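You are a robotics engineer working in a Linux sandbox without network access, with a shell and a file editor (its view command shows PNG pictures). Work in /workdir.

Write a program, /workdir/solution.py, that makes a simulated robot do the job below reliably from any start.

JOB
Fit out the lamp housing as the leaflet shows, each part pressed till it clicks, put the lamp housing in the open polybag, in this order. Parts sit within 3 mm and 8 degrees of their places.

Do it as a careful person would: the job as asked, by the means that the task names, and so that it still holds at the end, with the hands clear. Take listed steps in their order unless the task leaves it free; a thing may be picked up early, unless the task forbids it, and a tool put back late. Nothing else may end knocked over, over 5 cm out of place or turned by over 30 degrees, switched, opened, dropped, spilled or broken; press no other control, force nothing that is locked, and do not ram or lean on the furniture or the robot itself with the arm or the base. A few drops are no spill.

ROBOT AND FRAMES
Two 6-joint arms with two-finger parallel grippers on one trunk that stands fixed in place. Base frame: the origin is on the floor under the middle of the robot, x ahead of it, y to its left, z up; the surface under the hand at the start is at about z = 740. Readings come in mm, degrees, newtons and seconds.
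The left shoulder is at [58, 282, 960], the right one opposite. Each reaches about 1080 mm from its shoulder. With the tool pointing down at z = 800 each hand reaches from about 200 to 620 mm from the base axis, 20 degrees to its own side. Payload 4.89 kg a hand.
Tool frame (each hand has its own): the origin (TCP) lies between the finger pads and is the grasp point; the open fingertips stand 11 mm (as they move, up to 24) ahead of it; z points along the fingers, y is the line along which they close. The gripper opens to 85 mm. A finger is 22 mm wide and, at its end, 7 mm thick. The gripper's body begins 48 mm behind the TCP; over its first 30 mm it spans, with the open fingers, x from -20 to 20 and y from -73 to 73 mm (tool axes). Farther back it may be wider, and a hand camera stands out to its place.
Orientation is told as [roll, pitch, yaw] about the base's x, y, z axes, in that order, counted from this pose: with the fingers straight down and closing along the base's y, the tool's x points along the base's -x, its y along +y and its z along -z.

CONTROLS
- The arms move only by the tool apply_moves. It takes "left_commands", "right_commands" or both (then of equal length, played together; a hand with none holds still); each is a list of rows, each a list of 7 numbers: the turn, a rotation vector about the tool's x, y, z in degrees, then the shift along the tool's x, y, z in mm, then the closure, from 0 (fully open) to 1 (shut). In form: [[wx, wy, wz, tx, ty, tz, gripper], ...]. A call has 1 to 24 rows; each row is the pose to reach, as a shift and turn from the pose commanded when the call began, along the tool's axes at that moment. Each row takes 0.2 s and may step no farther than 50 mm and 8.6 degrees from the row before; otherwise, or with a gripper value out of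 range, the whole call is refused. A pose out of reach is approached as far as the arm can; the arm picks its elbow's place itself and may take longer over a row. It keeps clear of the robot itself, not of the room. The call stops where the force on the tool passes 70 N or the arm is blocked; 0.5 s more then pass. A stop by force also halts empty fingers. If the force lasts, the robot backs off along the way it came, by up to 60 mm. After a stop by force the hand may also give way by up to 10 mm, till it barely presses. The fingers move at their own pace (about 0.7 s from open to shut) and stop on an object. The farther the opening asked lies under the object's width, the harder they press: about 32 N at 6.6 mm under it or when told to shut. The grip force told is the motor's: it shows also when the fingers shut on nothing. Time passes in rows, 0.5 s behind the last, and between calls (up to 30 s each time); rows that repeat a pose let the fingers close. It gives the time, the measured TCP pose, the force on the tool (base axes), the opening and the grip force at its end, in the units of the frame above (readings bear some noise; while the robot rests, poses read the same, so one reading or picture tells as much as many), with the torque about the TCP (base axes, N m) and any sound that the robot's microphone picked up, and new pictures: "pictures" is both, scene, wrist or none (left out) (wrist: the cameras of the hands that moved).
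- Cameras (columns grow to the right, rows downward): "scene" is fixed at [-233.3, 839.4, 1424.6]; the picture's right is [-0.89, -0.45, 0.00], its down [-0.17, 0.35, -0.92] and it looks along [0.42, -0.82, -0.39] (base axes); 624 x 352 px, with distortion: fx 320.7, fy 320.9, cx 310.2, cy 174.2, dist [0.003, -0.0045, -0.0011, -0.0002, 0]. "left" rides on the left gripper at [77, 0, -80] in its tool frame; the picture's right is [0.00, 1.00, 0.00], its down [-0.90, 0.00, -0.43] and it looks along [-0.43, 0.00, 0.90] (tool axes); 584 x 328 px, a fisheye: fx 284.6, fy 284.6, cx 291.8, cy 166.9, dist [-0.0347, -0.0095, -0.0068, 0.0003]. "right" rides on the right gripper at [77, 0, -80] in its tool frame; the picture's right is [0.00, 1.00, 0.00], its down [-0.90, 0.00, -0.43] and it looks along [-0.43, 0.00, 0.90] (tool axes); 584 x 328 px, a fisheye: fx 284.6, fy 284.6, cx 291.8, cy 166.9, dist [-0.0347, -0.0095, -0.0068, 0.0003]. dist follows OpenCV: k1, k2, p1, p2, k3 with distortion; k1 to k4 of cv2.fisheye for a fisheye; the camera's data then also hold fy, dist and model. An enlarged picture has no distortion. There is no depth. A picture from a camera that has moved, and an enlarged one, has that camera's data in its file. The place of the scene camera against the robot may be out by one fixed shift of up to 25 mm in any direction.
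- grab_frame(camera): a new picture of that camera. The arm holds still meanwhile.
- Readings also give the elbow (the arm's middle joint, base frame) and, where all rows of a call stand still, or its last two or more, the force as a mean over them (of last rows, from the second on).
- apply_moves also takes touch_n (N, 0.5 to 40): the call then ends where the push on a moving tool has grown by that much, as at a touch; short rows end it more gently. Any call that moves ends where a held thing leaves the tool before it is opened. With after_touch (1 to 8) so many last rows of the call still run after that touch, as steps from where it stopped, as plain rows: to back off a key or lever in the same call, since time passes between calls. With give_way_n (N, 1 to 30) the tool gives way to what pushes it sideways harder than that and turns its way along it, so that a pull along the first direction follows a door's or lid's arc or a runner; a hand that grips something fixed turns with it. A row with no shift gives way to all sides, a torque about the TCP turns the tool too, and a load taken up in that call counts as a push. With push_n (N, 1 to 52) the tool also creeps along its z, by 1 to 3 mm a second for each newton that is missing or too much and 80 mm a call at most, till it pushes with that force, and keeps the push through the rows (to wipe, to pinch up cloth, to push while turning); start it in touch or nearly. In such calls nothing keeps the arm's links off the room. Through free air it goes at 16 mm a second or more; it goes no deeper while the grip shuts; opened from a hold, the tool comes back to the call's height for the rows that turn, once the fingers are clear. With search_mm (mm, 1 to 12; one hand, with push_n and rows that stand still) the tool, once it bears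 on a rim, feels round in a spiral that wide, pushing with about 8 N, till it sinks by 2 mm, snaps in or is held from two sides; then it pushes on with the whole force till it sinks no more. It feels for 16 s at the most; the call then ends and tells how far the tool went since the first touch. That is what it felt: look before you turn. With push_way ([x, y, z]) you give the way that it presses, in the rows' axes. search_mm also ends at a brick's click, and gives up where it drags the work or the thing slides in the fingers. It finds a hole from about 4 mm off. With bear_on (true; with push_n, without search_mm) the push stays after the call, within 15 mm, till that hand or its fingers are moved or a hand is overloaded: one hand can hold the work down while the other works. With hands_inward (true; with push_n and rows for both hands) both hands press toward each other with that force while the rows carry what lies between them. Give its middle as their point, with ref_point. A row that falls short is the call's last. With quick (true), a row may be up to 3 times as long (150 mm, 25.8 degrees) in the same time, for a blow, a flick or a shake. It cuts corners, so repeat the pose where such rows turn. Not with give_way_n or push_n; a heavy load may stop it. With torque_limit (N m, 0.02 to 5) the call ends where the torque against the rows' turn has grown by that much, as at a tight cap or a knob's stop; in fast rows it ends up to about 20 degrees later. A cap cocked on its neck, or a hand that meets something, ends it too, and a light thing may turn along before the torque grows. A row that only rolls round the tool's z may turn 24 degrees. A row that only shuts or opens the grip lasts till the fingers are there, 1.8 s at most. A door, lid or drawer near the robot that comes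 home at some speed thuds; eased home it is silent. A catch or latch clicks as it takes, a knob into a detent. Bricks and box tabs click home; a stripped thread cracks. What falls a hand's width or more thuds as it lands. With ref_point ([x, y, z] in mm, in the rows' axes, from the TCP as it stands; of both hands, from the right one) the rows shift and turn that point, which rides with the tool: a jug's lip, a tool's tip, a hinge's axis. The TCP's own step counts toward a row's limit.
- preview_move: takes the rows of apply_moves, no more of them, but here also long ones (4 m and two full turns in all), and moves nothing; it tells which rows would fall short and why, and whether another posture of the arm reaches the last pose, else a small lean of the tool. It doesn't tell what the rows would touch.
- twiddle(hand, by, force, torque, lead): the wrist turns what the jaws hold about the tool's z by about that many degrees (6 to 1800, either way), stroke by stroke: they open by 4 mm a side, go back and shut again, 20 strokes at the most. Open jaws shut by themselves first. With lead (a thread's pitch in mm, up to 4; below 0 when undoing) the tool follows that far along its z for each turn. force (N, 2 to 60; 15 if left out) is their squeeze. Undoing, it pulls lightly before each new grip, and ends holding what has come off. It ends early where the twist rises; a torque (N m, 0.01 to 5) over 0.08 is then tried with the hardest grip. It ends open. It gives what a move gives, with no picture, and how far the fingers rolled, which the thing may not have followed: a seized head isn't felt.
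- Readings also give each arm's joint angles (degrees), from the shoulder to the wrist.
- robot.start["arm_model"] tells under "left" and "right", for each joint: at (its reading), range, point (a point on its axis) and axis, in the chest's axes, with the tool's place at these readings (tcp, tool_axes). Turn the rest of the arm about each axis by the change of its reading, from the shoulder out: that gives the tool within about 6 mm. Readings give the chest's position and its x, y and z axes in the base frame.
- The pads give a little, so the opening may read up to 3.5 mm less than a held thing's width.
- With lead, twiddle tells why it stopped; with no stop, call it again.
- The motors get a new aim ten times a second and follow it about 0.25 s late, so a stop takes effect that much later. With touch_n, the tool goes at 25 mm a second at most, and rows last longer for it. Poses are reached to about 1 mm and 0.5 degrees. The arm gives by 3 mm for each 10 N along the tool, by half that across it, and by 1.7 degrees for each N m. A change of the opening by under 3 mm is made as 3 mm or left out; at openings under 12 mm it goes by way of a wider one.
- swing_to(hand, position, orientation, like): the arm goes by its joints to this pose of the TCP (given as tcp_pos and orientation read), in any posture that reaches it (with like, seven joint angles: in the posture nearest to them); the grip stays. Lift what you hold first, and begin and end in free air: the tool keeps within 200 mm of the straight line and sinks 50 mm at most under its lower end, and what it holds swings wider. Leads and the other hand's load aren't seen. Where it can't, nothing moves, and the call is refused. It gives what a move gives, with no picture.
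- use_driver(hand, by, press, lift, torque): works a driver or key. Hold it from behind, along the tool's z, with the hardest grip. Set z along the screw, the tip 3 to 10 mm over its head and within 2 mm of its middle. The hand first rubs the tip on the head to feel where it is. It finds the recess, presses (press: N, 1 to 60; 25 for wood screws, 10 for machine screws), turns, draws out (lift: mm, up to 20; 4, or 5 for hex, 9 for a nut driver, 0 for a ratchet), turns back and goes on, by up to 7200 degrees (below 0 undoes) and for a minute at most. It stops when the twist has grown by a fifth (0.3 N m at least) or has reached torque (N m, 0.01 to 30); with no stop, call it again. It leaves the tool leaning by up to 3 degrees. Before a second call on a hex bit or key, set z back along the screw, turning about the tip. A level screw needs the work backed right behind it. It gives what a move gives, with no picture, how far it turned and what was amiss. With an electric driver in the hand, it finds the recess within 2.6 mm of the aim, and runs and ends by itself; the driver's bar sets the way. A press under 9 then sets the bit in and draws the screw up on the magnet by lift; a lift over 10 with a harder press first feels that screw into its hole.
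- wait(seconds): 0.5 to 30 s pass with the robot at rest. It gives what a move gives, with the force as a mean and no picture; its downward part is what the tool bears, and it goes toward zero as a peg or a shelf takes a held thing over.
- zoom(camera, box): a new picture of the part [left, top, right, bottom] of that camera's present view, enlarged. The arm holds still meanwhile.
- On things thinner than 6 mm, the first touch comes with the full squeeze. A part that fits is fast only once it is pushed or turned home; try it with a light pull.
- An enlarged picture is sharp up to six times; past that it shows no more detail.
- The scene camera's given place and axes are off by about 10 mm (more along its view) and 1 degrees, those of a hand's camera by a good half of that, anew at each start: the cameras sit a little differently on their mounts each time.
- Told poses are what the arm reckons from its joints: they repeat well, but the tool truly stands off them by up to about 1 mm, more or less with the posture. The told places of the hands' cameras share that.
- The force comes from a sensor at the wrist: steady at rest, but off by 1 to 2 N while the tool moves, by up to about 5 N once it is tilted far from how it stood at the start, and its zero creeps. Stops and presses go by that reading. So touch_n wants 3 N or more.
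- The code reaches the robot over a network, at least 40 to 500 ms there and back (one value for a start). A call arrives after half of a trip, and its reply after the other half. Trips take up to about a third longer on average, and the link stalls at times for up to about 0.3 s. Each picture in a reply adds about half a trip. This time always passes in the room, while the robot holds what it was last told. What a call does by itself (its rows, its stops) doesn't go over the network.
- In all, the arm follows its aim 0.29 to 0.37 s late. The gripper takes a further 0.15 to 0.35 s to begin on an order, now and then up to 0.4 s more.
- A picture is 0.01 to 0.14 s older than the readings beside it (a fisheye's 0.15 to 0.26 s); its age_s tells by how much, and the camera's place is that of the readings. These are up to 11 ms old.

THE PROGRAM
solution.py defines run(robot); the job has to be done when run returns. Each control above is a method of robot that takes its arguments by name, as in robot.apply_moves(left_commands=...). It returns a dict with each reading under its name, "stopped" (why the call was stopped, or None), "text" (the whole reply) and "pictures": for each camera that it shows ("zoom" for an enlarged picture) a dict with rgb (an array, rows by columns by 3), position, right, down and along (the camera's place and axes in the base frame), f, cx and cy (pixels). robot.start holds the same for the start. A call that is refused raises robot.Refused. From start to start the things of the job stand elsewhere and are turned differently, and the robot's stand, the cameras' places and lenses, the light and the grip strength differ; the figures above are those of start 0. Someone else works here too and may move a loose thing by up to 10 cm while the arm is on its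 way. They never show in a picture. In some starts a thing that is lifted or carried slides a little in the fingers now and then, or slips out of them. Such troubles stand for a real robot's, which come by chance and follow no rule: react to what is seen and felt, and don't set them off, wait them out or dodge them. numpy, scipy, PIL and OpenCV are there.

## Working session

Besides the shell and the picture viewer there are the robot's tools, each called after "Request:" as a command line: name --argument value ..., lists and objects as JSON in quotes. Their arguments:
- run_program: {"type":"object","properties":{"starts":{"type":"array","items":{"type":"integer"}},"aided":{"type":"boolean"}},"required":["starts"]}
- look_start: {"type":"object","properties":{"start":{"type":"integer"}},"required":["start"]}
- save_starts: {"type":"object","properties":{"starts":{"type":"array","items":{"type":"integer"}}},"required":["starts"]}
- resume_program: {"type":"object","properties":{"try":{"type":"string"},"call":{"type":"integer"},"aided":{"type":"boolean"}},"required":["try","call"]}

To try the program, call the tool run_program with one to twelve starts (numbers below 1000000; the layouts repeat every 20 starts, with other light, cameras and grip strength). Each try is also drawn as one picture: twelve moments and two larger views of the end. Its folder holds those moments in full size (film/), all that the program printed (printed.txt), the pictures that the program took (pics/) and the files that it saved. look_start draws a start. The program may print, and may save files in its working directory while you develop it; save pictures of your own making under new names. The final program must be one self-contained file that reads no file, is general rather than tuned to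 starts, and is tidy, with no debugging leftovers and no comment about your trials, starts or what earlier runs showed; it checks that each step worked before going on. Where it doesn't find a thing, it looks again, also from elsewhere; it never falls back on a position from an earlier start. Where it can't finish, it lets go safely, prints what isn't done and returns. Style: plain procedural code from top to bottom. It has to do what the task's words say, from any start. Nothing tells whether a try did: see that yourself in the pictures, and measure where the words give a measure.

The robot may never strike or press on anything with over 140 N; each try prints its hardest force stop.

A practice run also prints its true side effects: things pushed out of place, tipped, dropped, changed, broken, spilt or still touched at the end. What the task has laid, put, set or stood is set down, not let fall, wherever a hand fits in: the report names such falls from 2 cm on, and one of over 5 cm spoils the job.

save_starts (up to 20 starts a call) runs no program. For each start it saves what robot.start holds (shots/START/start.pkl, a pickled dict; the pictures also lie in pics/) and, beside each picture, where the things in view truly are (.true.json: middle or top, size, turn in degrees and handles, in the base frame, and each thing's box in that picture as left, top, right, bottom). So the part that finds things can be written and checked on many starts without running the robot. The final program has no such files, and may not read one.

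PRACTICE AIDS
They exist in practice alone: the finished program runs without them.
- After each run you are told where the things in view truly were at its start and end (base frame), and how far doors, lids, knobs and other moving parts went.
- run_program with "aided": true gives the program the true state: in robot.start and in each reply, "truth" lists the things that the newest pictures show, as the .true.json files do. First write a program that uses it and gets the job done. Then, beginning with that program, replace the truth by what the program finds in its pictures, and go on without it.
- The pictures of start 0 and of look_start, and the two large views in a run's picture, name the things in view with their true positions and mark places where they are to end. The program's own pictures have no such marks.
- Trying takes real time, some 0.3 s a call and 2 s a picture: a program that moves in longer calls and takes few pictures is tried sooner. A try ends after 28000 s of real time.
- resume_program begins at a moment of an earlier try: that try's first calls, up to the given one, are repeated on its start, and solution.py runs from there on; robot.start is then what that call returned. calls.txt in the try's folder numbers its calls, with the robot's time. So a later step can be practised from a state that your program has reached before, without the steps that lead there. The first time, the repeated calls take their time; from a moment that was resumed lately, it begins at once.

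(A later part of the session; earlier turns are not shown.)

```bash
cd /workdir; cat src/d_see.py src/e_housing.py src/f_fit.py
```

```text
# ---------------------------------------------------------------- pictures

def picture_pose(picture):
    left, _, right = np.linalg.svd(np.c_[picture["right"], picture["down"], picture["along"]])
    pose = shift(picture["position"])
    pose[:3, :3] = left @ right
    return pose


def small_pose(numbers):
    pose = shift(numbers[:3])
    pose[:3, :3] = Rotation.from_rotvec(numbers[3:], degrees=True).as_matrix()
    return pose


def eye_of(view):
    """The camera's pose, corrected for how it really sits on its mount."""
    return view["told"] @ cameras[view["hand"]]["correction"] if view["hand"] else view["told"]


def project(view, points, eye=None):
    seen = apply(inv(eye_of(view) if eye is None else eye), points)
    return seen[..., :2] / np.maximum(seen[..., 2:], 1) * view["f"] + view["centre"]


def sample(image, pixels, outside=0):
    return cv2.remap(image, np.float32(pixels), None, cv2.INTER_LINEAR, borderValue=(outside,) * 3)


def silhouette(view, pieces, pose):
    mask = np.zeros(view["rgb"].shape[:2], np.uint8)
    for piece in pieces:
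        pixels = np.clip(project(view, apply(pose, piece)), -4000, 4000)
        cv2.fillConvexPoly(mask, cv2.convexHull(np.int32(pixels * 8)), 1, shift=3)
    return mask


def grown(mask, size):
    return cv2.dilate(np.uint8(mask), np.ones((size, size), np.uint8)) > 0


def shrunk(mask, size):
    return ~grown(~mask, size)


def photograph(robot, hand, target, radius):
    """An enlarged picture of what lies within the radius of the target."""
    camera = cameras[hand]
    ray = apply(inv(tool_pose(hand) @ camera["mount"] @ camera["correction"]), target)
    middle = camera["centre"] + camera["f"] * np.radians(angle_between(ray, UP)) * ray[:2] / (norm(ray[:2]) + 1e-9)
    half = np.clip(camera["f"] * np.arctan(radius / norm(ray)), 45, min(camera["size"]) / 2)
    middle = np.clip(middle, half, camera["size"] - half)
    picture = robot.zoom(camera=hand, box=[*map(float, middle - half), *map(float, middle + half)])["pictures"]["zoom"]
    in_front = finger_shape(readings[hand + "_opening"]) + ([loads[hand]] if hand in loads else [])
    return {"hand": hand, "rgb": picture["rgb"], "f": picture["f"], "centre": np.array([picture["cx"], picture["cy"]]),
            "told": picture_pose(picture), "in front": in_front, "tool": tool_pose(hand)}


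def in_sight(target, eye):
    """Whether no large thing stands between the eye and a place on the bench."""
    line = target + np.outer(range(12, 200, 6), unit(eye - target))
    others = [name for name in obstacles if name not in LARGE]
    return (gap_to_obstacles(line, others) > np.minimum(9, norm(line - target, axis=1) / 8)).all()


def viewpoint(hand, target, distance, azimuth, elevation, unhidden):
    """The free tool pose from which the camera sees the target most nearly as wished, or None."""
    others = product(range(-160, 161, 20), (88, 80, 72, 64, 56, 48, 40), (1, 1.25, 1.5))
    wishes = [(azimuth, elevation, 1), *others]
    wishes.sort(key=lambda w: abs(w[0] - azimuth) + 2.5 * abs(w[1] - elevation) + 100 * w[2])
    facing = heading(wrist_of(hand, target, -UP)[1])
    for swing, slope, farther in wishes:
        stand = shift(target) @ turn(UP, facing + swing)
        eye = apply(stand @ turn(Y, slope), [-distance * farther, 0, 0])
        pose = stand @ turn(Y, 180 + slope - 64.5 - np.clip(slope - 64.5, 0, 12))
        pose[:3, 3] += eye - (pose @ cameras[hand]["mount"])[:3, 3]
        if (spare_reach(hand, pose) > 3 and (not unhidden or in_sight(target, eye))
                and room(hand, pose, readings[hand + "_opening"]) > 22):
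            return pose
    return None


def look(robot, hand, target, radius, distance, azimuth, elevation, unhidden=False):
    pose = viewpoint(hand, target, distance, azimuth, elevation, unhidden)
    if pose is None and unhidden:
        pose = viewpoint(hand, target, distance, azimuth, elevation, False)
    if pose is not None:
        go_to(robot, hand, pose)
    return photograph(robot, hand, target, radius)


def begin(robot):
    readings.update(robot.start)
    add_obstacle("table", [box((200, 1600), (-1000, 1000), (-50, 0))], shift(0, 0, TABLE))
    for hand in HANDS:
        picture = robot.start["pictures"][hand]
        jaws[hand] = 85
        cameras[hand] = {"mount": inv(tool_pose(hand)) @ picture_pose(picture), "correction": np.eye(4),
                         "f": picture["f"], "centre": np.array([picture["cx"], picture["cy"]]),
                         "size": np.array(picture["rgb"].shape[1::-1])}


# ---------------------------------------------------------------- finding flat patterns

def plane_points(half_x, half_y, step):
    return np.meshgrid(np.arange(-half_x, half_x + step / 2, step), np.arange(-half_y, half_y + step / 2, step),
                       indexing="ij")


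def flatten(view, image, pose, half_x, half_y, step):
    """The image as it would look painted on the xy plane of the pose."""
    x, y = plane_points(half_x, half_y, step)
    return sample(image, project(view, apply(pose, np.dstack([x, y, 0 * x]))))


def match(view, image, pattern, pose, reach, angles=(0,)):
    """Slides and turns a pattern on the xy plane of the pose. Returns the best likeness and its pose."""
    half_x, half_y, step, paint = pattern
    template = cv2.GaussianBlur(np.float32(paint(*plane_points(half_x, half_y, step))), (0, 0), 2)
    best = (-1, pose)
    for angle in angles:
        turned = pose @ turn(UP, angle)
        flat = flatten(view, image, turned, half_x + reach, half_y + reach, step)
        flat[::2] += 0.04  # a faint hatching, so that blank areas match nothing
        _, likeness, _, (column, row) = cv2.minMaxLoc(cv2.matchTemplate(flat, template, cv2.TM_CCOEFF_NORMED))
        if likeness > best[0]:
            best = (likeness, turned @ shift(row * step - reach, column * step - reach, 0))
    return best


def brightness(view):
    return np.log(np.float32(view["rgb"]).mean(2) + 20)


def fingers_in(view):
    """The pixels that the fingers and their load hide."""
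    return grown(silhouette(view, view["in front"], view["tool"]), 15)


# ---------------------------------------------------------------- the housing, and the cameras' true mounts

def paint_cross(x, y):
    return 1.0 - ((np.maximum(abs(x), abs(y)) < 1.7) & (np.minimum(abs(x), abs(y)) < 0.4))


def paint_deck(x, y):
    seats = (abs(x) < 18) & (abs(abs(y) - 66.8) < 4.5)
    return 1.0 - (seats | (np.hypot(x, y) < 5) | (np.hypot(x + 33, abs(y) - 34) < 1.5))


DISC = (116, 116, 2, lambda x, y: np.hypot(x, y) < 82)
DECK = (38, 74, 0.5, paint_deck)
STRIPE = (28, 36, 0.5, lambda x, y: (abs(x - 20) < 2) & (abs(y) < 30))  # on top of the fitted driver
SCREW = (4, 4, 0.1, lambda x, y: (np.hypot(x, y) < 2.7) * (0.4 + 0.6 * paint_cross(x, y)))
CROSS = (1.4, 1.4, 0.1, paint_cross)
BOSS = (2.8, 2.8, 0.1, lambda x, y: np.hypot(x, y) > 1.4)


def landmarks(view, housing, reach):
    """The screws and boss holes that the view shows, as (view, place on the housing, pixel)."""
    image, hidden, found = brightness(view), np.float32(fingers_in(view)), []
    for point in np.vstack([SCREWS, BOSSES]):
        pattern, least = (SCREW, 0.6) if abs(point[1]) > 50 else (BOSS, 0.76)
        likeness, pose = match(view, image, pattern, housing @ shift(point), reach)
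        if pattern is SCREW:
            cross = match(view, image, CROSS, pose, 0.8)
            likeness, pose = cross if cross[0] > least else (likeness, pose)
        pixel = project(view, pose[:3, 3])
        if likeness > least and sample(hidden, [[pixel]], 1)[0, 0] == 0:
            found.append((view, point, pixel))
    return found


def misses(marks, housing, correction=None):
    """How far the landmarks lie from where the housing's pose puts them, in mm."""
    result = []
    for view, point, pixel in marks:
        eye = None if correction is None else view["told"] @ correction
        scale = norm(view["told"][:3, 3] - housing[:3, 3]) / view["f"]
        result.extend((project(view, apply(housing, point), eye) - pixel) * scale)
    return np.array(result)


def landmarks_met(errors):
    return np.sum(norm(errors.reshape(-1, 2), axis=1) < 0.7)


def solve_mount(views, housing):
    """Fits the camera's mount and the housing's pose to the landmarks. Returns that pose, or None if they disagree."""
    def errors(numbers):
        return np.r_[misses(marks, housing @ small_pose(numbers[:3] @ SLIDING), small_pose(numbers[3:])),
                     numbers[3:] / [50, 50, 50, 8, 8, 8]]

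    numbers, camera = np.zeros(9), cameras[views[0]["hand"]]
    poses = [match(view, brightness(view), DECK, housing, 14)[1] for view in views]
    for reach in (6, 3, 1.2, 1):
        marks = [mark for view, pose in zip(views, poses) for mark in landmarks(view, pose, reach)]
        fit = least_squares(errors, numbers, loss="cauchy", f_scale=reach / 4)
        numbers = fit.x
        camera["correction"] = small_pose(numbers[3:])
        poses = [housing @ small_pose(numbers[:3] @ SLIDING)] * len(views)
    bosses = sum(abs(point[1]) < 50 for _, point, _ in marks)
    if landmarks_met(fit.fun[:-6]) >= 15 and bosses >= 4:
        return poses[0]
    camera["correction"] = np.eye(4)
    return None


def measure_housing(views, housing, free=SLIDING):
    """The housing's exact pose, near the one given, or None if the views show too few landmarks there."""
    for reach in (6, 1.5):
        marks = [mark for view in views for mark in landmarks(view, housing, reach)]
        if len(marks) < len(free):
            return None
        fit = least_squares(lambda numbers: misses(marks, housing @ small_pose(numbers @ free)), np.zeros(len(free)),
                            loss="cauchy", f_scale=0.4)
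        housing = housing @ small_pose(fit.x @ free)
    return housing if landmarks_met(fit.fun) >= len(free) else None


# ---------------------------------------------------------------- colours and outlines

def log_colours(view):
    colours = np.log(cv2.GaussianBlur(np.float32(view["rgb"]), (0, 0), 1) + 8)
    red, green, blue = colours.transpose(2, 0, 1)
    return np.dstack([blue - red, green - (red + blue) / 2, colours.mean(2)])


def tones(view):
    """How much cooler, greener and lighter than the bench top each pixel is."""
    if "tones" not in view:
        colours, hue = log_colours(view), cameras[view["hand"]]["bench hue"]
        wood = abs(colours[..., 0] - hue[0]) < 0.08
        view["tones"] = colours - np.float32([*hue, np.median(colours[wood if wood.mean() > 0.02 else ..., 2])])
    return view["tones"]


def ramp(values, low, high):
    return np.clip((values - low) / (high - low), 0, 1)


def looks_like(kind, colours):
    """From 0 to 1 for each pixel: whether it has a colour of this kind of thing."""
    cool, _, light = colours.transpose(2, 0, 1)
    if kind == "bag":
        return ramp(cool, 0.02, 0.14)
    if kind == "housing":
        return ramp(cool, 0.15, 0.5)
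    if kind == "rack":
        return ramp(cool, -0.02, -0.18) * ramp(cool, -0.6, -0.45)
    if kind == "block":
        return np.maximum(ramp(cool, -0.25, -0.5), np.maximum(ramp(cool, 0.08, 0.26), ramp(light, 0.4, 0.6)))
    if kind in ("driver", "leaflet"):
        return ramp(cool, 0.06, 0.26)
    if kind == "cover":
        return ramp(cool, 0.06, 0.24) * ramp(light, 0.6, 0.4)
    darker = cv2.morphologyEx(light.copy(), cv2.MORPH_BLACKHAT, np.ones((101, 101), np.uint8))
    warmly_lit = ramp(darker, 0.7, 1) * ramp(cool, -0.3, -0.2) * ramp(light, -0.2, -0.5)
    return np.maximum(ramp(cool, 0.06, 0.24) * ramp(light, 0.3, 0.1), warmly_lit)


def hidden_in(view, but=None):
    """The pixels where the fingers or the large things hide the bench."""
    hidden = fingers_in(view)
    for name in LARGE:
        if name in things and name != but:
            pieces = [1.1 * BAG[0]] if name == "bag" else BODIES[name]
            hidden |= grown(silhouette(view, pieces, things[name]), 11)
    return hidden


def marked(view, kind):
    """The view with its likeness to a kind of thing; what is hidden is unknown."""
    return dict(view, like=np.float32(np.where(hidden_in(view, kind), np.nan, looks_like(kind, tones(view)))))


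def outline(view, pieces, pose, count=130):
    """Points of the thing that lie on its outline in the view, with the outward normals in the picture."""
    starts, ends = [], []
    for piece in pieces:
        points = apply(pose, piece)
        hull = cv2.convexHull(np.float32(project(view, points)), returnPoints=False).ravel()
        starts.append(points[hull])
        ends.append(points[np.roll(hull, -1)])
    starts, ends = np.vstack(starts), np.vstack(ends)
    edges = project(view, ends) - project(view, starts)
    lengths = norm(edges, axis=1) + 1e-9
    steps = np.linspace(0, lengths.sum(), int(count * len(pieces) ** 0.5), endpoint=False)
    edge = np.searchsorted(np.cumsum(lengths), steps)
    points = ends[edge] + (starts - ends)[edge] * ((np.cumsum(lengths)[edge] - steps) / lengths[edge])[:, None]
    normals = edges[edge, ::-1] * [1, -1] / lengths[edge, None]
    outer = sample(silhouette(view, pieces, pose), [project(view, points) + 2 * normals])[0] == 0
    return points[outer], normals[outer]


def fit_outline(views, pieces, pose, reaches, free=FREE):
    """Moves the pose till the outline lies on the edges seen."""
    size = norm(np.ptp(np.vstack(pieces), axis=0)) / 3
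    for reach in reaches:
        slopes, gaps, weights = [], [], []
        offsets, middle = np.linspace(-1.5, 1.5, 31) * reach, pose[:3, 3]
        for view in views:
            points, normals = outline(view, pieces, pose)
            pixels, scale = project(view, points), view["f"] / norm(middle - view["told"][:3, 3])
            lines = sample(view["like"], pixels[:, None] + normals[:, None] * offsets[:, None] * scale, np.nan)
            drop = np.nan_to_num(sum(lines[:, 5 - k:26 - k] - lines[:, 5 + k:26 + k] for k in range(1, 6))) / 5
            drop = np.maximum(drop, 0) * np.exp(-0.7 * (offsets[5:26] / reach) ** 2)
            peak = np.where(drop > 0.7 * drop.max(1, keepdims=True), drop, 0)
            nudges = [*np.eye(3), *(np.cross(axis, points - middle) / size for axis in np.eye(3))]
            slopes.append(np.stack([((project(view, points + nudge / 10) - pixels) * normals).sum(1) * 10 / scale
                                    for nudge in nudges], 1))
            gaps.append(peak @ offsets[5:26] / (peak.sum(1) + 1e-9))
            weights.append(drop.max(1))
        slopes, gaps, weights = np.vstack(slopes) @ free.T, np.concatenate(gaps), np.concatenate(weights)
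        step = np.zeros(len(free))
        for _ in range(3):
            weighted = slopes.T * weights / (1 + ((gaps - slopes @ step) / (0.4 * reach)) ** 2)
            step = np.linalg.solve(weighted @ slopes + 0.5 * np.eye(len(free)), weighted @ gaps)
        step = step @ free
        pose = shift(middle) @ small_pose(np.r_[step[:3], np.degrees(step[3:] / size)]) @ shift(-middle) @ pose
    return pose


def agreement(views, pieces, pose):
    """The overlap of the thing's silhouette with what is seen in and just around it, from 0 to 1."""
    both = either = 0
    for view in views:
        mask = silhouette(view, pieces, pose)
        rim = int(8 * view["f"] / norm(pose[:3, 3] - view["told"][:3, 3]))
        seen = (view["like"] > 0.5) & grown(mask, rim)
        both += (seen & (mask > 0)).sum()
        either += ((seen | (mask > 0)) & ~np.isnan(view["like"])).sum()
    return both / max(either, 1)
```

```bash
cd /workdir; cat src/g_bench.py src/h_parts.py src/i_plan.py
```

```text
# ---------------------------------------------------------------- the map of the bench

MAP_HALF = np.array([400, 620])
RACK_TOP = (46, 108, 1, lambda x, y: ((abs(x) < 32) & (abs(y) < 75)) - 1.5 * ((abs(x - 2.5) < 11) & (abs(abs(y) - 86) < 11)))
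BAG_RIM = (140, 140, 2, lambda x, y: np.maximum(abs(x), abs(y)) < 115)
LEAFLET_EDGE = (36, 250, 2, lambda x, y: (x > 0) & (abs(y) < 210))


def map_view(image):
    """An image of the map's size as a view from far above, one pixel to the millimetre."""
    eye = frame(bench["middle"][:3, 3] + 1e6 * UP, X, -UP)
    return {"hand": None, "rgb": image, "told": eye, "f": 1e6, "centre": MAP_HALF[::-1]}


def map_points():
    x, y = plane_points(*MAP_HALF, 1)
    return apply(bench["middle"], np.dstack([x, y, 0 * x]))


def inland(point):
    """How far a point lies inside the edges of the bench."""
    row, column = np.clip(np.int32(point[:2] - bench["middle"][:2, 3] + MAP_HALF), 0, 2 * MAP_HALF)
    return bench["inland"][row, column]


def draw_map(views):
    """Paints the views into the map: each place from its steepest view, and newer views over older ones."""
    points = map_points()
    bench["quality"] *= 0.5
    for view in views:
        pixels, rays = project(view, points), view["told"][:3, 3] - points
        quality = (sample(np.float32(hidden_in(view)), pixels, 1) == 0) * (rays[..., 2] / norm(rays, axis=2)) ** 3
        better = quality > bench["quality"]
        bench["tones"][better], bench["quality"][better] = sample(tones(view), pixels)[better], quality[better]


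def new_map(views):
    shape = tuple(2 * MAP_HALF + 1)
    bench.update(middle=shift(things["housing"][:2, 3] + (60, 100), TABLE + 7),
                 tones=np.zeros((*shape, 3), np.float32), quality=np.zeros(shape, np.float32))
    draw_map(views)


def find_leaflet(views):
    cool, _, light = bench["tones"].transpose(2, 0, 1)
    paper = np.float32(ramp(cool, 0.1, 0.25) * ramp(light, 0.1, 0.4))
    guess = shift(things["housing"][:2, 3] + (200, 60), TABLE)
    likeness, pose = match(map_view(paper), paper, LEAFLET_EDGE, guess, 160, range(-30, 31, 3))
    return likeness, fit_outline([marked(view, "leaflet") for view in views], LEAFLET, pose, (12, 8, 5, 3), SLIDING)


def find_bag(views):
    view = marked(views[0], "bag")
    guess = shift(view["told"][:2, 3], TABLE + 110)
    likeness, pose = match(view, np.nan_to_num(view["like"], nan=0.5), BAG_RIM, guess, 130, range(-45, 45, 5))
    return likeness, fit_outline([view], BAG, shift(0, 0, -110) @ pose, (10, 6, 4), SLIDING)


def find_rack(views):
    warm = np.clip(-bench["tones"][..., 0], -0.3, 0.25)
    likeness, pose = match(map_view(warm), warm, RACK_TOP, shift(things["housing"][:2, 3] + (0, 200), TABLE), 260,
                           range(-90, 90, 6))
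    return likeness, fit_outline([marked(view, "rack") for view in views], BOARD, pose, (5, 3, 2, 2), SLIDING)


def misfits(sides, colours):
    """For each kind of part, how much a patch with these sides and colours differs from it."""
    orange, light = np.mean(colours[:, 0] < -0.33), np.median(colours[:, 2])
    result = {}
    for kind, usual_light in (("clip", -0.4), ("grommet", -0.6), ("block", 0.4), ("cover", 0), ("driver", 0.8)):
        faces = [np.sort(np.delete(SIZES[kind], axis)) for axis in range(3)]
        shape = min(norm(np.log(np.sort(sides) + 4) - np.log(face + 7)) for face in faces if face[1] > 15)
        result[kind] = shape + 0.5 * abs(light - usual_light) + ((orange > 0.1) != (kind == "block"))
    return result


def note_bare_places():
    """Notes for each place of the map how far bare wood reaches around it, and how far the bench does."""
    cool, green, _ = bench["tones"].transpose(2, 0, 1)
    wood = shrunk((bench["quality"] > 0) & (abs(cool) < 0.12) & (cv2.blur(green, (5, 5)) < 0.035), 7)
    _, labels, stats, _ = cv2.connectedComponentsWithStats(np.uint8(wood))
    bare = np.uint8(np.isin(labels, 1 + np.flatnonzero(stats[1:, cv2.CC_STAT_AREA] > 20000)))
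    top = cv2.fillConvexPoly(0 * bare, cv2.convexHull(cv2.findNonZero(bare)), 1)
    bench["space"], bench["inland"] = (cv2.distanceTransform(mask, cv2.DIST_L2, 3) for mask in (bare, top))


def loose_places():
    """The places of the map that have the colour of a part."""
    cool, _, light = bench["tones"].transpose(2, 0, 1)
    rack, tabs = (grown(silhouette(map_view(cool), pieces, things["rack"]), 11) for pieces in (BOARD, STEEL_TABS))
    loose = (cool > 0.14) | (cool < np.where(rack | (light < 0.1), -0.45, -0.3))
    loose &= (~tabs | grown(shrunk(light < -0.15, 3), 3)) & (bench["inland"] > 0) & (bench["quality"] > 0)
    return shrunk(grown(loose, 4), 4)


def read_map():
    """Lists the patches of the map that may be loose parts, and takes them as obstacles."""
    note_bare_places()
    for part in bench.get("parts", ()):
        del obstacles[part["name"]]
    bench["parts"], loose, places = [], np.uint8(loose_places()), map_points()
    for line in cv2.findContours(loose, cv2.RETR_EXTERNAL, cv2.CHAIN_APPROX_SIMPLE)[0]:
        area = cv2.contourArea(line)
        if area < 45:
            continue
        inside = cv2.drawContours(0 * loose, [line], 0, 1, -1) > 0
        ground = places[inside] * (1, 1, 0) + (0, 0, TABLE)
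        middle, sides, _ = cv2.minAreaRect(np.float32(ground[:, :2]))
        if min(sides) > 3 and max(sides) < 150:
            floor = TABLE + 8 * (abs(apply(inv(things["rack"]), [*middle, TABLE])[:2]) < (34, 77)).all()
            part = {"name": f"part {len(bench['parts'])}", "middle": np.array([*middle, floor + 7]), "floor": floor,
                    "inside": inside, "ground": ground, "misfits": misfits(sides, bench["tones"][inside]),
                    "ragged": cv2.contourArea(cv2.convexHull(line)) / area - 1,
                    "crowded": max(sides) > 75 or gap_to_obstacles(ground + 4 * UP, ["table"]).min() < 6}
            top = ground + (floor - TABLE + (23 if area > 900 else 18)) * UP
            add_obstacle(part["name"], [np.vstack([ground, top])], np.eye(4))
            bench["parts"].append(part)


def wipe_from_map(part):
    bench["tones"][grown(part["inside"], 9)] = 0
    read_map()


# ---------------------------------------------------------------- the exact pose of a loose part

def top_of(pose):
    """The axis of a part that points up most nearly, in its own frame."""
    axis = np.argmax(abs(pose[2, :3]))
    return np.sign(pose[2, axis]) * np.eye(3)[axis]


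def levelled(pose, top=None):
    """The pose, turned by the least that points this axis of the part up; by default the one most nearly up."""
    top = pose[:3, :3] @ (top_of(pose) if top is None else top)
    upright = turn(np.cross(top, UP) + 1e-12, angle_between(top, UP))
    return shift(pose[:3, 3]) @ upright @ shift(-pose[:3, 3]) @ pose


def resting(kind, pose):
    """The nearest pose in which the part can rest on level ground."""
    tops = [top_of(pose)]
    if kind == "clip" and tops[0] @ UP == -1:
        tops = [unit((0.05, 0, -1)), unit((-0.19, 0, -1))]
    if kind == "grommet":
        tops = [apply(turn(Y, tilt), UP) for tilt in GROMMET_TILTS]
    return levelled(pose, max(tops, key=lambda top: top @ pose[2, :3]))


def set_on(floor, kind, pose):
    return shift(0, 0, floor - apply(pose, np.vstack(SHAPES[kind]))[:, 2].min()) @ pose


def ways_to_lie(kind):
    if kind == "clip":
        return [turn(UP, swing) @ turn(X, roll) for roll in (90, 270, 0, 180) for swing in range(0, 360, 30)]
    if kind == "grommet":
        return [turn(UP, swing) @ turn(Y, -tilt) for tilt in GROMMET_TILTS
                for swing in (range(0, 360, 40) if tilt % 180 else (0,))]
    return [turn(UP, swing) @ rest for rest in (np.eye(4), turn(X, 90), turn(Y, 90)) for swing in range(0, 180, 30)]


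def top_face(kind, view, pose):
    """The tones on the top face of a box at this pose, without its rounded border."""
    length, width, height = SIZES[kind]
    return flatten(view, tones(view), pose @ shift(0, 0, height / 2), length / 2 - 1.5, width / 2 - 1.5, 0.5)


def pattern_on(kind, face):
    """Over 1 if the face shows the driver's blue stripe, the block's light strips or the cover's hollow."""
    cool, _, light = face.transpose(2, 0, 1)
    if kind == "driver":
        return np.ptp(cool.mean(0)) / 0.35
    if kind == "block":
        return np.ptp(np.percentile(cool[4:-4, 4:-4], (15, 85))) / 0.4
    return np.ptp(np.percentile(light[3:-3, 3:-3], (3, 97))) / 0.45


def right_way_round(kind, views, pose):
    """Tells apart the poses of a box that have one outline, by what the best seen of its broad faces shows."""
    view, pose = max(product(views, (pose, pose @ turn(X, 180))),
                     key=lambda pair: unit(pair[0]["told"][:3, 3] - pose[:3, 3]) @ pair[1][:3, 2])
    face = top_face(kind, view, pose)
    if (pattern_on(kind, face) > 1) == (kind == "cover"):
        return pose @ turn(X, 180)
    stripe_behind = kind == "driver" and np.argmax(face[..., 0].mean(0)) > face.shape[1] / 2
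    return pose @ turn(UP, 180 * stripe_behind)


def settled_fit(kind, views, part, guess):
    """The exact fit near the guess as (merit, agreement, pose); one that rests on the floor has more merit."""
    pieces = SHAPES[kind]
    loose = fit_outline(views, pieces, guess, (3, 2, 2, 1, 1, 0.7, 0.7))
    if kind == "grommet":
        loose = loose @ turn(UP, heading(loose[2, :3]))
    rest = fit_outline(views, pieces, set_on(part["floor"], kind, resting(kind, loose)), (2, 1, 0.7, 0.7), SLIDING)
    sunk = (set_on(TABLE, kind, loose) - loose)[2, 3] > 2
    fits = [(0.03 if part["crowded"] else 0.1, rest)] + [(0, loose)] * (not sunk)
    scores = [agreement(views, pieces, pose) for _, pose in fits]
    return max(((score + bonus, score, pose) for score, (bonus, pose) in zip(scores, fits)), key=lambda fit: fit[0])


def find_pose(kind, views, part):
    """The pose of the part that best explains the views, and how well it does."""
    pieces, free = SHAPES[kind], FREE if kind == "clip" else SLIDING
    guesses = [set_on(part["floor"], kind, shift(part["middle"]) @ lie) for lie in ways_to_lie(kind)]
    guesses = [fit_outline(views, pieces, guess, (7, 6, 5, 4, 2), free) for guess in guesses]
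    guesses.sort(key=lambda guess: -agreement(views, pieces, guess))
    _, score, pose = max((settled_fit(kind, views, part, guess) for guess in guesses[:6]), key=lambda fit: fit[0])
    return score, pose if kind in ("clip", "grommet") else right_way_round(kind, views, pose)


# ---------------------------------------------------------------- planning the next move of a part

HOVER = 40


def grip(kind, top, closing, lean, slide, low):
    """The tool's pose in the frame of a part that lies with the given side up.

    The wrist leans about the closing axis, the middle of the fingertips is slid toward the side that the wrist
    leans to, and their lowest corner stays low mm over the part's bottom.
    """
    z = -apply(turn(closing, lean), top)
    height = low + 11 * abs(np.sin(np.radians(lean))) - SIZES[kind] @ abs(top) / 2
    tips = slide * np.cross(closing, top) + height * top
    return frame(tips - tip_depth(SIZES[kind] @ abs(closing)) * z, closing, z)


def fitting_holds(kind):
    """Grips that leave the part's lower side free to enter its seat."""
    if kind == "clip":
        return [{"cost": 0, "grip": grip(kind, UP, Y, -23.5, 6.9, 1)}]
    low = {"grommet": 8.5, "block": 7}.get(kind, 8)
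    return [{"cost": abs(lean) / 6, "grip": grip(kind, UP, X, lean, -lean / 6, low - abs(lean) / 12)}
            for lean in (0, -12, 12)]


def rolling_holds(kind, top):
    """Grips to roll the part toward upright: it is let go when tipped, and settles by itself from there."""
    holds = []
    end_over = Y if kind == "clip" else X
    for axis in [end_over, -end_over] if top @ UP else [np.cross(UP, top)]:
        height, across = SIZES[kind] @ abs(top), SIZES[kind] @ abs(np.cross(axis, top))
        if kind != "clip":
            inset = min(height, across, 22) - 9.5
            ways = [(-42, inset - across / 2, height - inset - 7.4, 85, 90)]
        elif top @ UP:
            ways = [(lean, 0, low, 108, 180) for low in (1, 2.2) for lean in (-61, -45, -53)]
        else:
            ways = [(lean, slide, low, roll, 90) for low in (1, 2.2)
                    for lean, slide, roll in ((0, -4.9, 50), (-10, -4.7, 54), (10, -5, 48))]
        holds += [{"cost": 4 + rank / 3, "grip": grip(kind, top, axis, lean, slide, low),
                   "tipped": turn(axis, roll), "settled": turn(axis, full)}
                  for rank, (lean, slide, low, roll, full) in enumerate(ways)]
    return holds


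def carrying_holds(kind, top):
    """Grips to move the part as it lies to where there is more room."""
    holds = []
    for closing in np.eye(3)[top == 0]:
        across, lowest = SIZES[kind] @ abs(np.cross(closing, top)), max(1, SIZES[kind] @ abs(top) - 15)
        stances = [(lean, low) for lean in (0, -25, 25) for low in (lowest, lowest + 2.5)]
        for (lean, low), slide in product(stances + [(lean, 1) for lean in (-45, 45, -60, 60)], range(-24, 25, 6)):
            if abs(slide) < across / 2 + 3:
                holds.append({"cost": 12 + (lean / 25) ** 2 + abs(slide) / 8 + abs(low - lowest) / 2 + 20 / across,
                              "grip": grip(kind, top, closing, lean, slide - np.clip(lean / 4, -7, 7), low),
                              "tipped": np.eye(4), "settled": np.eye(4)})
    return holds


def can_set_down(way):
    """Whether the gripper stays above the bench when the part is set down from this hold."""
    tool = set_on(0, way["kind"], levelled(way["pose"]) @ way["tipped"]) @ way["grip"]
    points = gripper_points(round(way["opening"]))
    return (apply(tool, points)[:, 2] - 4 * (points[:, 2] < -14)).min() > -1.7


def ways_to_hold(kind, pose, carrying=True):
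    """All holds on a part at this pose, each with the camera on either side, the cheapest first."""
    top = top_of(pose)
    if top @ UP < 1:
        holds = rolling_holds(kind, top)
    else:
        holds = fitting_holds(kind) if angle_between(pose[2, :3], UP) < 7 else []
    if carrying:
        holds += carrying_holds(kind, top)
    ways = []
    twists = range(0, 360, 20) if kind == "grommet" and top @ UP else (0,)
    for hold, twist, spin, (margin, extra) in product(holds, twists, (0, 180), ((5, 0), (2.5, 2))):
        width = SIZES[kind] @ abs(hold["grip"][:3, 1])
        ways.append(dict(hold, kind=kind, pose=pose @ turn(UP, twist), grip=hold["grip"] @ turn(UP, spin),
                         body=np.vstack(SHAPES[kind]), width=width, opening=width + 2 * margin,
                         cost=hold["cost"] + extra))
    return sorted((way for way in ways if "tipped" not in way or can_set_down(way)), key=lambda way: way["cost"])


def strain(hand, way, pose, ignore=()):
    """How awkward it is to hold the part this way at this pose; infinite if it cannot be done."""
    tool = pose @ way["grip"]
    reach = min(spare_reach(hand, tool), spare_reach(hand, shift(0, 0, HOVER) @ tool))
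    if reach < 4 or any(room(hand, tool, way[width], ignore) < 0.3 for width in ("opening", "width")):
        return np.inf
    return max(0, 4 - room(hand, shift(0, 0, 4) @ tool, way["opening"], ignore)) + max(0, 25 - reach) / 10


def best_seat(hand, way, seats):
    """The strain of the easiest of the seats for a part held this way, its number, and the part's place in it."""
    twists = (0,) if way["kind"] in ("clip", "driver") else (0, 180)
    places = [(number, seat @ turn(UP, twist)) for number, seat in seats.items() for twist in twists]
    return min(((strain(hand, way, things["housing"] @ place, ["housing"]), number, place) for number, place in places),
               key=lambda entry: entry[0])


def free_spots():
    """Bare places on the bench as (cost, point), the best first."""
    points, space = map_points()[::25, ::25].reshape(-1, 3), bench["space"][::25, ::25].ravel()
    costs = np.maximum(0, 55 - space) / 8 + norm(points - things["housing"][:3, 3], axis=1) / 200
    costs += np.maximum(0, 160 - bench["inland"][::25, ::25].ravel()) / 40 + np.maximum(0, points[:, 0] - 700) / 100
    costs += 100 * (space < 30)
    spots = []
    for index in np.argsort(costs)[:np.sum(costs < 100)]:
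        if all(norm(points[index] - point) > 40 for _, point in spots):
            spots.append((costs[index], points[index]))
    return spots[:24]


def next_step(kind, pose, seats):
    """The cost of the next step from this pose without carrying the part again, and the hand for it."""
    best = (np.inf, None)
    for way, hand in product(ways_to_hold(kind, pose, carrying=False), HANDS):
        if way["cost"] < best[0]:
            cost = way["cost"] + strain(hand, way, way["pose"])
            if cost < best[0] and "tipped" not in way:
                cost += best_seat(hand, way, seats)[0]
            best = min(best, (cost, hand), key=lambda entry: entry[0])
    return best


def best_spot(hand, way, seats):
    """Where to set down a part held this way: the cost, the part's pose then, and the hand to take it next."""
    kind, lying = way["kind"], shift(-way["pose"][:3, 3]) @ levelled(way["pose"])
    least = 0 if top_of(lying @ way["settled"]) @ UP == 1 else 4
    best = (np.inf, None, hand)
    for (cost, point), swing in product(free_spots(), range(0, 360, 30)):
        if cost + least + 0.5 >= best[0]:
            break
        place = shift(point) @ turn(UP, swing) @ lying
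        goal = set_on(TABLE, kind, place @ way["tipped"])
        cost += strain(hand, way, shift(0, 0, 2) @ goal)
        if cost + least < best[0]:
            onward, next_hand = next_step(kind, set_on(TABLE, kind, place @ way["settled"]), seats)
            best = min(best, (cost + min(onward, 20), goal, next_hand or hand), key=lambda entry: entry[0])
    return best


def plan_move(kind, part, pose, seats, seen_by, whim):
    """The best way to take the part, with its hand and its seat or spot, or None. Whim varies the choice."""
    chance = np.random.default_rng(whim)
    ways = [dict(way, hand=hand, cost=way["cost"] + 2 * (hand != seen_by) + whim * chance.random())
            for way, hand in product(ways_to_hold(kind, pose), HANDS)]
    best, least = None, np.inf
    for way in sorted(ways, key=lambda way: way["cost"]):
        cost, hand = way["cost"], way["hand"]
        if cost < least:
            cost += strain(hand, way, way["pose"], [part["name"]])
        if cost < least and "tipped" not in way:
            extra, way["number"], way["seat"] = best_seat(hand, way, seats)
            cost += extra
        if cost < least and "tipped" in way:
            _, way["goal"], way["next hand"] = best_spot(hand, way, seats)
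        if cost < least and ("seat" in way or way["goal"] is not None):
            best, least = way, cost
    return best


def patch_grips(part):
    """Grips on a patch of the map whose parts are not made out; those on a narrow, even stretch cost least."""
    ways = []
    for swing in range(0, 360, 10):
        pose = shift(part["middle"][:2], part["floor"]) @ turn(UP, swing)
        body = apply(inv(pose), part["ground"]) * (1, 1, 0)
        for x, lean in product(np.arange(body[:, 0].min(), body[:, 0].max(), 4), (0, -30, 30)):
            along, across, _ = body[abs(body[:, 0] - x) < 13].T
            length, width = np.ptp(along) + 1, np.ptp(across) + 1
            z = -apply(turn(Y, lean), UP)
            tips = np.array([x - lean / 4, across.min() + width / 2, 1.5 + abs(lean) / 5])
            ways.append({"pose": pose, "grip": frame(tips - tip_depth(width / 2) * z, Y, z), "body": body[::20],
                         "width": width, "opening": width + 10,
                         "cost": (width - length + abs(lean)) / 60 - len(along) / (length * width)})
    return sorted((way for way in ways if way["opening"] < 80), key=lambda way: way["cost"])


def plan_spreading(part, whim):
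    """A way to take something out of a patch of the map, with its hand and a bare spot for it, or None."""
    hands = sorted(HANDS, key=lambda hand: norm(part["middle"] - arm_base(hand)))
    for way, hand in product(patch_grips(part)[whim::3], hands):
        if strain(hand, way, way["pose"], [part["name"]]) < np.inf:
            for (_, point), swing in product(free_spots(), range(0, 360, 45)):
                goal = shift(point[:2], TABLE) @ turn(UP, swing)
                if strain(hand, way, goal) < np.inf:
                    return dict(way, hand=hand, goal=goal)
    return None
```

```bash
cd /workdir; cat src/j_search.py src/k_hands.py src/l_job.py
```

```text
# ---------------------------------------------------------------- looking around

# Where each hand looks to map the bench: the offset from the housing, the distance and the elevation.
TILES = [("right", 0, -290, 430, 88), ("right", 120, -30, 430, 72), ("right", -120, -30, 430, 80),
         ("left", -90, 150, 400, 80), ("left", 120, 150, 400, 72), ("left", 120, 400, 400, 72), ("left", -90, 400, 400, 80)]
# The distance, azimuth and elevation of the views of the housing that show how a camera sits on its mount.
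MOUNT_VIEWS = [(250, 0, 64), (180, 75, 60), (180, -75, 60), (180, 0, 46), (200, 20, 85)]


def find_housing(robot):
    """Finds the housing roughly, as the one large white disc on the bench."""
    for hand, x, y in (("right", 660, 0), ("left", 660, 120), ("right", 600, -200), ("left", 600, 300)):
        view = look(robot, hand, np.array([x, y, TABLE]), 1000, 480, 0, 76)
        cool, _, light = log_colours(view).transpose(2, 0, 1)
        white = light + 1.5 * cool
        white = np.where(fingers_in(view), 0, white - np.median(white))
        likeness, pose = match(view, white, DISC, shift(x, y, TABLE + 50), 260)
        if likeness > 0.7:
            for name in ("housing", "nest"):
                note(name, shift(pose[:2, 3], TABLE + HOUSING_HEIGHT))
            return True
    return False


def photograph_bench(robot, swing=0):
    return [look(robot, hand, np.array([*(things["housing"][:2, 3] + (x, y)), TABLE]), 240, distance, swing, elevation)
            for hand, x, y, distance, elevation in TILES]


def photograph_under_housing(robot):
    places = apply(things["housing"], box((-72, 72), (0,), (7 - HOUSING_HEIGHT,)))
    return [look(robot, nearest_hand(place), place, 110, 220, 0, 56, True) for place in places]


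def map_bench(views):
    """Draws the map and finds the leaflet, the bag and the rack. Returns whether all three were seen."""
    for hand in HANDS:
        colours = np.vstack([log_colours(view)[::4, ::4].reshape(-1, 3) for view in views if view["hand"] == hand])
        cameras[hand]["bench hue"] = np.median(colours[colours[:, 0] < np.percentile(colours[:, 0], 55), :2], axis=0)
    for name, find in (("leaflet", find_leaflet), ("bag", find_bag), ("rack", find_rack)):
        things.pop(name, None)
        new_map(views)
        likeness, pose = find(views)
        if likeness < 0.55:
            return False
        note(name, pose)
    read_map()
    return True


def calibrate(robot, hand):
    """Learns the camera's true mount and the housing's exact pose. Returns whether that worked."""
    views = []
    for swing in (0, 15, -15):
        views += [look(robot, hand, things["housing"][:3, 3], 85, distance, azimuth + swing, elevation)
                  for distance, azimuth, elevation in MOUNT_VIEWS]
        guess = match(views[-1], brightness(views[-1]), DECK, things["housing"], 20, range(0, 360, 3))[1]
        for twist in (0, 180):
            pose = solve_mount(views, guess @ turn(UP, twist))
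            if pose is not None:
                note("housing", pose)
                note("nest", pose)
                return True
    return False


def survey(robot):
    """Finds everything on the bench. Returns whether that worked."""
    add_obstacle("unseen", [box((500, 1600), (-700, 800), (0, 265))], shift(0, 0, TABLE))
    if not find_housing(robot):
        return False
    add_obstacle("unseen", [box((100, 900), (-700, 800), (0, 265))], shift(things["housing"][:2, 3], TABLE))
    for swing in (0, 20, -20):
        views = photograph_bench(robot, swing)
        if map_bench(views):
            del obstacles["unseen"]
            return all(calibrate(robot, hand) for hand in HANDS) and map_bench(views)
    return False


def nearest_hand(point):
    return min(HANDS, key=lambda hand: norm(point - arm_base(hand)))


def likeliest_part(kind, search):
    """The entry of the map that is most likely a part of this kind, or None."""
    def misfit(part):
        doubts = sum(norm(part["middle"] - place) < 20 for place in search["doubts"])
        away = 0 if search["near"] is None else min(0.5, norm(part["middle"] - search["near"]) / 300)
        return 2 * part["misfits"][kind] - min(part["misfits"].values()) + 0.5 * doubts + away

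    part = min(bench["parts"], key=misfit, default=None)
    return part if part and misfit(part) < 1.3 + 0.6 * search["surveys"] else None


def oddest_part(search):
    """The entry of the map that looks least like a single part, or None; those near the last sighting come first."""
    def oddness(part):
        away = 0 if search["last"] is None else min(0.6, norm(part["middle"] - search["last"]) / 300)
        return min(part["misfits"].values()) + min(part["ragged"], 0.3) - away

    return max(bench["parts"], key=oddness, default=None)


def look_down(robot, hand, place):
    """Renews the map around a place."""
    draw_map([look(robot, hand, place, 170, 300, 0, 86)])
    read_map()


def find_part(robot, kind, search):
    """Looks for a part of this kind: first from above, then closely. Returns its entry in the map and its pose."""
    if search["near"] is None:
        part = likeliest_part(kind, search)
        if part is None:
            search["surveys"] += 1
            draw_map(photograph_bench(robot, 20 * (search["surveys"] % 3 - 1)) + photograph_under_housing(robot))
            read_map()
            return None, None
        search.update(near=part["middle"], hand=nearest_hand(part["middle"]))
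    hand = search["hand"]
    look_down(robot, hand, search["near"])
    part = likeliest_part(kind, search)
    if part is None or norm(part["middle"] - search["near"]) > 130:
        search["near"] = None
        return None, None
    swing = 30 * (len(search["doubts"]) % 3)
    views = [marked(look(robot, hand, part["middle"], 55, 180, azimuth + swing, elevation, True), kind)
             for azimuth, elevation in ((0, 86), (-55, 56), (55, 56))]
    score, pose = find_pose(kind, views, part)
    if score < (0.7 if kind == "clip" else 0.82):
        search["doubts"].append(part["middle"])
        return None, None
    search.update(near=part["middle"], last=part["middle"])
    return part, pose


def still_there(robot, hand, kind, pose):
    view = marked(photograph(robot, hand, pose[:3, 3], 55), kind)
    likeness = view["like"][silhouette(view, SHAPES[kind], pose) > 0]
    return np.sum(likeness < 0.3) <= 0.3 * np.sum(likeness >= 0)


def look_at_housing(robot, hand):
    """Measures the housing's pose anew, as it can slide on its nest. Returns whether that worked."""
    housing = things["housing"]
    pose = measure_housing([photograph(robot, hand, housing[:3, 3], 100)], housing)
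    for azimuth in (0, 40, -40):
        if pose is None:
            view = look(robot, hand, housing[:3, 3], 100, 230, azimuth, 68)
            pose = measure_housing([view], match(view, brightness(view), DECK, housing, 30, range(-21, 22, 3))[1])
    if pose is not None:
        note("housing", pose)
    return pose is not None


def search_for_housing(robot, hand, swing):
    """Finds the fitted housing around its last known place, at any height and tilt. Returns whether that worked."""
    def housing_in(view):
        return dict(view, like=np.float32(np.where(fingers_in(view), np.nan, looks_like("housing", tones(view)))))

    set_jaws(robot, hand, 85)
    guess = shift(things["housing"][:2, 3], TABLE + 30)
    view = housing_in(look(robot, hand, guess[:3, 3], 260, 400, swing, 86))
    pose = shift(0, 0, 30) @ match(view, np.nan_to_num(view["like"]), DISC, guess, 170)[1]
    note("housing", pose)
    views = [housing_in(look(robot, hand, pose[:3, 3], 125, 260, azimuth + swing, elevation))
             for azimuth, elevation in ((0, 86), (-55, 62), (55, 62))]
    pieces = HOUSING[:2] + [apply(SEATS[kind][0], SHAPES[kind][0]) for kind in ("cover", "driver")]
    pose = fit_outline(views, pieces, pose, np.geomspace(25, 2, 40), FREE[:5])
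    view = max(views, key=lambda view: unit(view["told"][:3, 3] - pose[:3, 3]) @ pose[:3, 2])
    stripe = match(view, tones(view)[..., 0].copy(), STRIPE, pose @ shift(0, 0, 22), 6, range(0, 360, 2))[1]
    pose = measure_housing(views, frame(pose[:3, 3], stripe[:3, 1], stripe[:3, 2]), FREE)
    if pose is not None:
        note("housing", pose)
    return pose is not None


# ---------------------------------------------------------------- taking, setting down and pressing home

def holds(hand, width):
    return abs(readings[hand + "_opening"] - width) < 4 and readings[hand + "_opening"] > 1.5


def let_go(robot, hand, opening):
    set_jaws(robot, hand, opening)
    loads.pop(hand, None)
    rise(robot, hand, HOVER)


def side_step(way):
    """The level step that brings the fingers and the part out from under the housing's flange; mostly none."""
    tool, middle = way["pose"] @ way["grip"], things["housing"][:3, 3]
    outward = unit(np.cross(tool[:3, 1], UP))
    outward *= 1 if outward @ (tool[:3, 3] - middle) > 0 else -1
    points = np.vstack([apply(tool, gripper_points(round(way["opening"]))),
                        apply(way["pose"], way["body"])])
    points = points[points[:, 2] < TABLE + 32] - middle
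    free = [step for step in range(0, 60, 4) if (norm((points + step * outward)[:, :2], axis=1) > 89).all()]
    return shift(min(free, default=60) * outward)


def take(robot, way):
    """Grips the part and lifts it. Returns whether it is held; the way's grip is then the one really made."""
    hand, goal, known = way["hand"], way["pose"] @ way["grip"], "kind" in way
    set_jaws(robot, hand, way["opening"])
    aside = side_step(way)
    if go_to(robot, hand, shift(0, 0, HOVER) @ aside @ goal):
        return False
    if known and not still_there(robot, hand, way["kind"], way["pose"]):
        return False
    if not lower(robot, hand, aside @ goal, 14, 3):
        lower(robot, hand, goal, 0)
    missed = (inv(goal) @ tool_pose(hand))[:3, 3]
    if norm(missed) < (2.8 if known else 10):
        set_jaws(robot, hand, 0)
    if not known:
        way["width"] = readings[hand + "_opening"]
    if jaws[hand] == 0 and holds(hand, way["width"]):
        way["grip"] = way["grip"] @ shift(missed[0], 0, missed[2])
        loads[hand] = apply(inv(way["grip"]), way["body"])
    else:
        set_jaws(robot, hand, way["opening"])
    clear = shift(0, 0, max(3, height_over(hand, goal))) @ aside @ goal
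    move(robot, hand, clear, shift(0, 0, HOVER) @ clear, stride=12)
    return hand in loads


def set_down(robot, way, pose):
    """Lowers the held part at this pose until it or a finger touches the bench, and lets go."""
    hand, goal = way["hand"], pose @ way["grip"]
    if holds(hand, way["width"]):
        go_to(robot, hand, shift(0, 0, HOVER) @ goal)
    if holds(hand, way["width"]):
        lower(robot, hand, goal, 12, -8)
    let_go(robot, hand, way["opening"] + 4)


def push_of(hand):
    return readings[hand + "_wrist_force"][2]


def clicked():
    return clicks[-1:] == [True]


def feel_seat(robot, way, offset):
    """Sinks toward the seat, aiming this far off, until the part meets something.

    Returns how high over the seat that is, and the force read before.
    """
    hand, top = way["hand"], 23 if way["kind"] == "cover" else 15
    goal = things["housing"] @ shift(offset, 0) @ way["seat"] @ way["grip"]
    move(robot, hand, shift(0, 0, top) @ goal, stride=12, rest=3)
    unloaded = push_of(hand)
    for height in range(top - 2, -4, -2):
        move(robot, hand, shift(0, 0, height) @ goal, rest=2)
        if push_of(hand) - unloaded > 3 or clicked():
            break
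    return height_over(hand, goal), unloaded


def press(robot, hand, unloaded, depth):
    """Presses straight down by this depth at most, a little harder each time, until the part clicks; then eases off."""
    down, start = tool_pose(hand)[:3, :3].T @ -UP, tool_pose(hand)
    for _ in range(20):
        if clicked() or push_of(hand) - unloaded > 34 or height_over(hand, start) < -depth:
            break
        play(robot, hand, [shift(1.5 * down)] * 2)
    play(robot, hand, [shift(-max(0, push_of(hand) - unloaded) / 3.6 * down)] * 2)


def press_home(robot, way):
    """Carries the held part to its seat and presses it in. Returns whether it clicked; if not, it is lifted again."""
    hand, contacts = way["hand"], {}
    go_to(robot, hand, shift(0, 0, 55) @ things["housing"] @ way["seat"] @ way["grip"] @ shift(-40, 0, 0))
    if not holds(hand, way["width"]) or not look_at_housing(robot, hand):
        return False
    go_to(robot, hand, shift(0, 0, HOVER) @ things["housing"] @ way["seat"] @ way["grip"])
    clicks.clear()
    # A high contact means the rim, or a part that has slid in the fingers: feel around, then take the lowest.
    for offset in ((0, 0), (1, 0), (-1, 0), (0, 1), (0, -1), None):
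        height, unloaded = feel_seat(robot, way, offset or min(contacts, key=contacts.get))
        contacts[offset] = height
        if not holds(hand, way["width"]):
            break
        if clicked() or height < (3.2 if offset else 9):
            press(robot, hand, unloaded, height + 3.5)
            break
    if clicked():
        let_go(robot, hand, way["width"] + 9)
    else:
        rise(robot, hand, 50)
    return clicked()


# ---------------------------------------------------------------- the job

OVER_RIM = 202  # the height of the TCP over the table at which the housing clears the bag's rim


def spread_out(robot, search, turn_number):
    """Moves something out of the oddest patch of the map, in case the part sought lies against another there."""
    part = oddest_part(search)
    if part:
        hand = nearest_hand(part["middle"])
        look_down(robot, hand, part["middle"])
        search["last"] = part["middle"]
        part = oddest_part(search)
    way = part and plan_spreading(part, turn_number % 3)
    if way and take(robot, way):
        set_down(robot, way, way["goal"])
        look_down(robot, way["hand"], way["goal"][:3, 3])
    if way:
        look_down(robot, way["hand"], part["middle"])
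    search.update(near=None, last=None if turn_number % 3 == 0 else search["last"])


def fit_part(robot, kind, seats):
    """Fits a part of this kind into one of the free seats and strikes that seat off. Returns whether it is in."""
    search = {"near": None, "last": None, "hand": None, "doubts": [], "surveys": 0}
    misses = failures = 0
    for _ in range(40):
        part, pose = find_part(robot, kind, search)
        way = part and plan_move(kind, part, pose, seats, search["hand"], failures)
        if way is None:
            misses += 1
            if part:
                search["doubts"].append(part["middle"])
            if misses % 3 == 0:
                spread_out(robot, search, misses // 3)
            continue
        if way["hand"] != search["hand"]:
            search["hand"] = way["hand"]
            continue
        if not take(robot, way):
            failures += 1
            continue
        wipe_from_map(part)
        if "seat" in way:
            if press_home(robot, way):
                del seats[way["number"]]
                return True
            failures += 1
            way.update(tipped=np.eye(4), settled=np.eye(4))
            _, way["goal"], way["next hand"] = best_spot(way["hand"], way, seats)
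        set_down(robot, way, way["pose"] if way["goal"] is None else way["goal"])
        left_at = np.array([*tool_pose(way["hand"])[:2, 3], TABLE])
        search.update(near=left_at, last=left_at, hand=way["next hand"])
    return False


def lift_housing(robot, hand):
    """Grips the housing's tab and lifts it a little. Returns whether it is held."""
    goal = things["housing"] @ TAB_GRIP
    set_jaws(robot, hand, 16)
    go_to(robot, hand, goal @ shift(0, 0, -HOVER))
    for gap in (20, 0):
        if move(robot, hand, goal @ shift(0, 0, -gap), stride=2.5, touch_n=3.5):
            break
    if norm(tool_pose(hand)[:3, 3] - goal[:3, 3]) > 5:
        return False
    set_jaws(robot, hand, 0)
    return holds(hand, TAB_THICKNESS) and not rise(robot, hand, 15)


def stand_housing(robot, hand, place):
    """Carries the housing over the bag's rim and lowers it at this pose. Returns whether it stands there."""
    start = shift(tool_pose(hand)[:3, 3]) @ turn(Y, 180)
    goal = place @ TAB_GRIP
    if not move(robot, hand, raised(start, OVER_RIM), raised(goal, OVER_RIM), stride=18, rest=2):
        lower(robot, hand, goal, 30, -8)
    return holds(hand, TAB_THICKNESS) and height_over(hand, goal) < 10


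def carry_housing(robot, hand):
    """Sets the housing down in the bag, or failing that back on its nest. Returns whether it was set in the bag."""
    arrived = False
    if lift_housing(robot, hand):
        place = shift(things["bag"][:2, 3], TABLE + 40.5)
        arrived = stand_housing(robot, hand, place)
        if not arrived and holds(hand, TAB_THICKNESS):
            stand_housing(robot, hand, things["nest"])
        note("housing", place if arrived else shift((tool_pose(hand) @ inv(TAB_GRIP))[:2, 3], things["nest"][2, 3]))
    set_jaws(robot, hand, 16)
    move(robot, hand, tool_pose(hand) @ shift(0, 0, -HOVER), stride=12)
    move(robot, hand, raised(tool_pose(hand), OVER_RIM + 20), stride=20)
    return arrived


def in_bag():
    x, y, z = apply(inv(things["bag"]), things["housing"][:3, 3])
    return max(abs(x), abs(y)) < 32 and z < 50 and angle_between(things["housing"][:3, 2], UP) < 6


def bag_housing(robot):
    """Puts the housing in the bag. Returns whether it is seen to stand there."""
    hand, set_in = nearest_hand(things["bag"][:3, 3]), False
    for attempt in range(8):
        swing = (0, 20, -20)[attempt % 3]
        if not look_at_housing(robot, hand) and not search_for_housing(robot, hand, swing):
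            continue
        likeness, pose = find_bag([look(robot, hand, things["bag"][:3, 3], 240, 430, swing, 88)])
        if likeness > 0.55:
            note("bag", pose)
        if set_in and in_bag():
            return True
        set_in = carry_housing(robot, hand)
    return False


def put_down_anything(robot, hand):
    if jaws[hand] == 0:
        lower(robot, hand, shift(0, 0, TABLE - tool_pose(hand)[2, 3]) @ tool_pose(hand), 0)
        let_go(robot, hand, min(85, readings[hand + "_opening"] + 12))


def run(robot):
    begin(robot)
    parts = ["clip", "clip", "grommet", "block", "cover", "driver"]
    seats = {kind: dict(enumerate(places)) for kind, places in SEATS.items()}
    bagged = False
    try:
        if survey(robot):
            while parts and fit_part(robot, parts[0], seats[parts[0]]):
                parts.pop(0)
        bagged = not parts and bag_housing(robot)
    except robot.Refused as refusal:
        print("The robot refused a call:", refusal)
    for hand in HANDS:
        put_down_anything(robot, hand)
        park(robot, hand)
    if not bagged:
        print("Not done:", ", ".join([f"fitting the {kind}" for kind in parts] + ["bagging the housing"]))
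```

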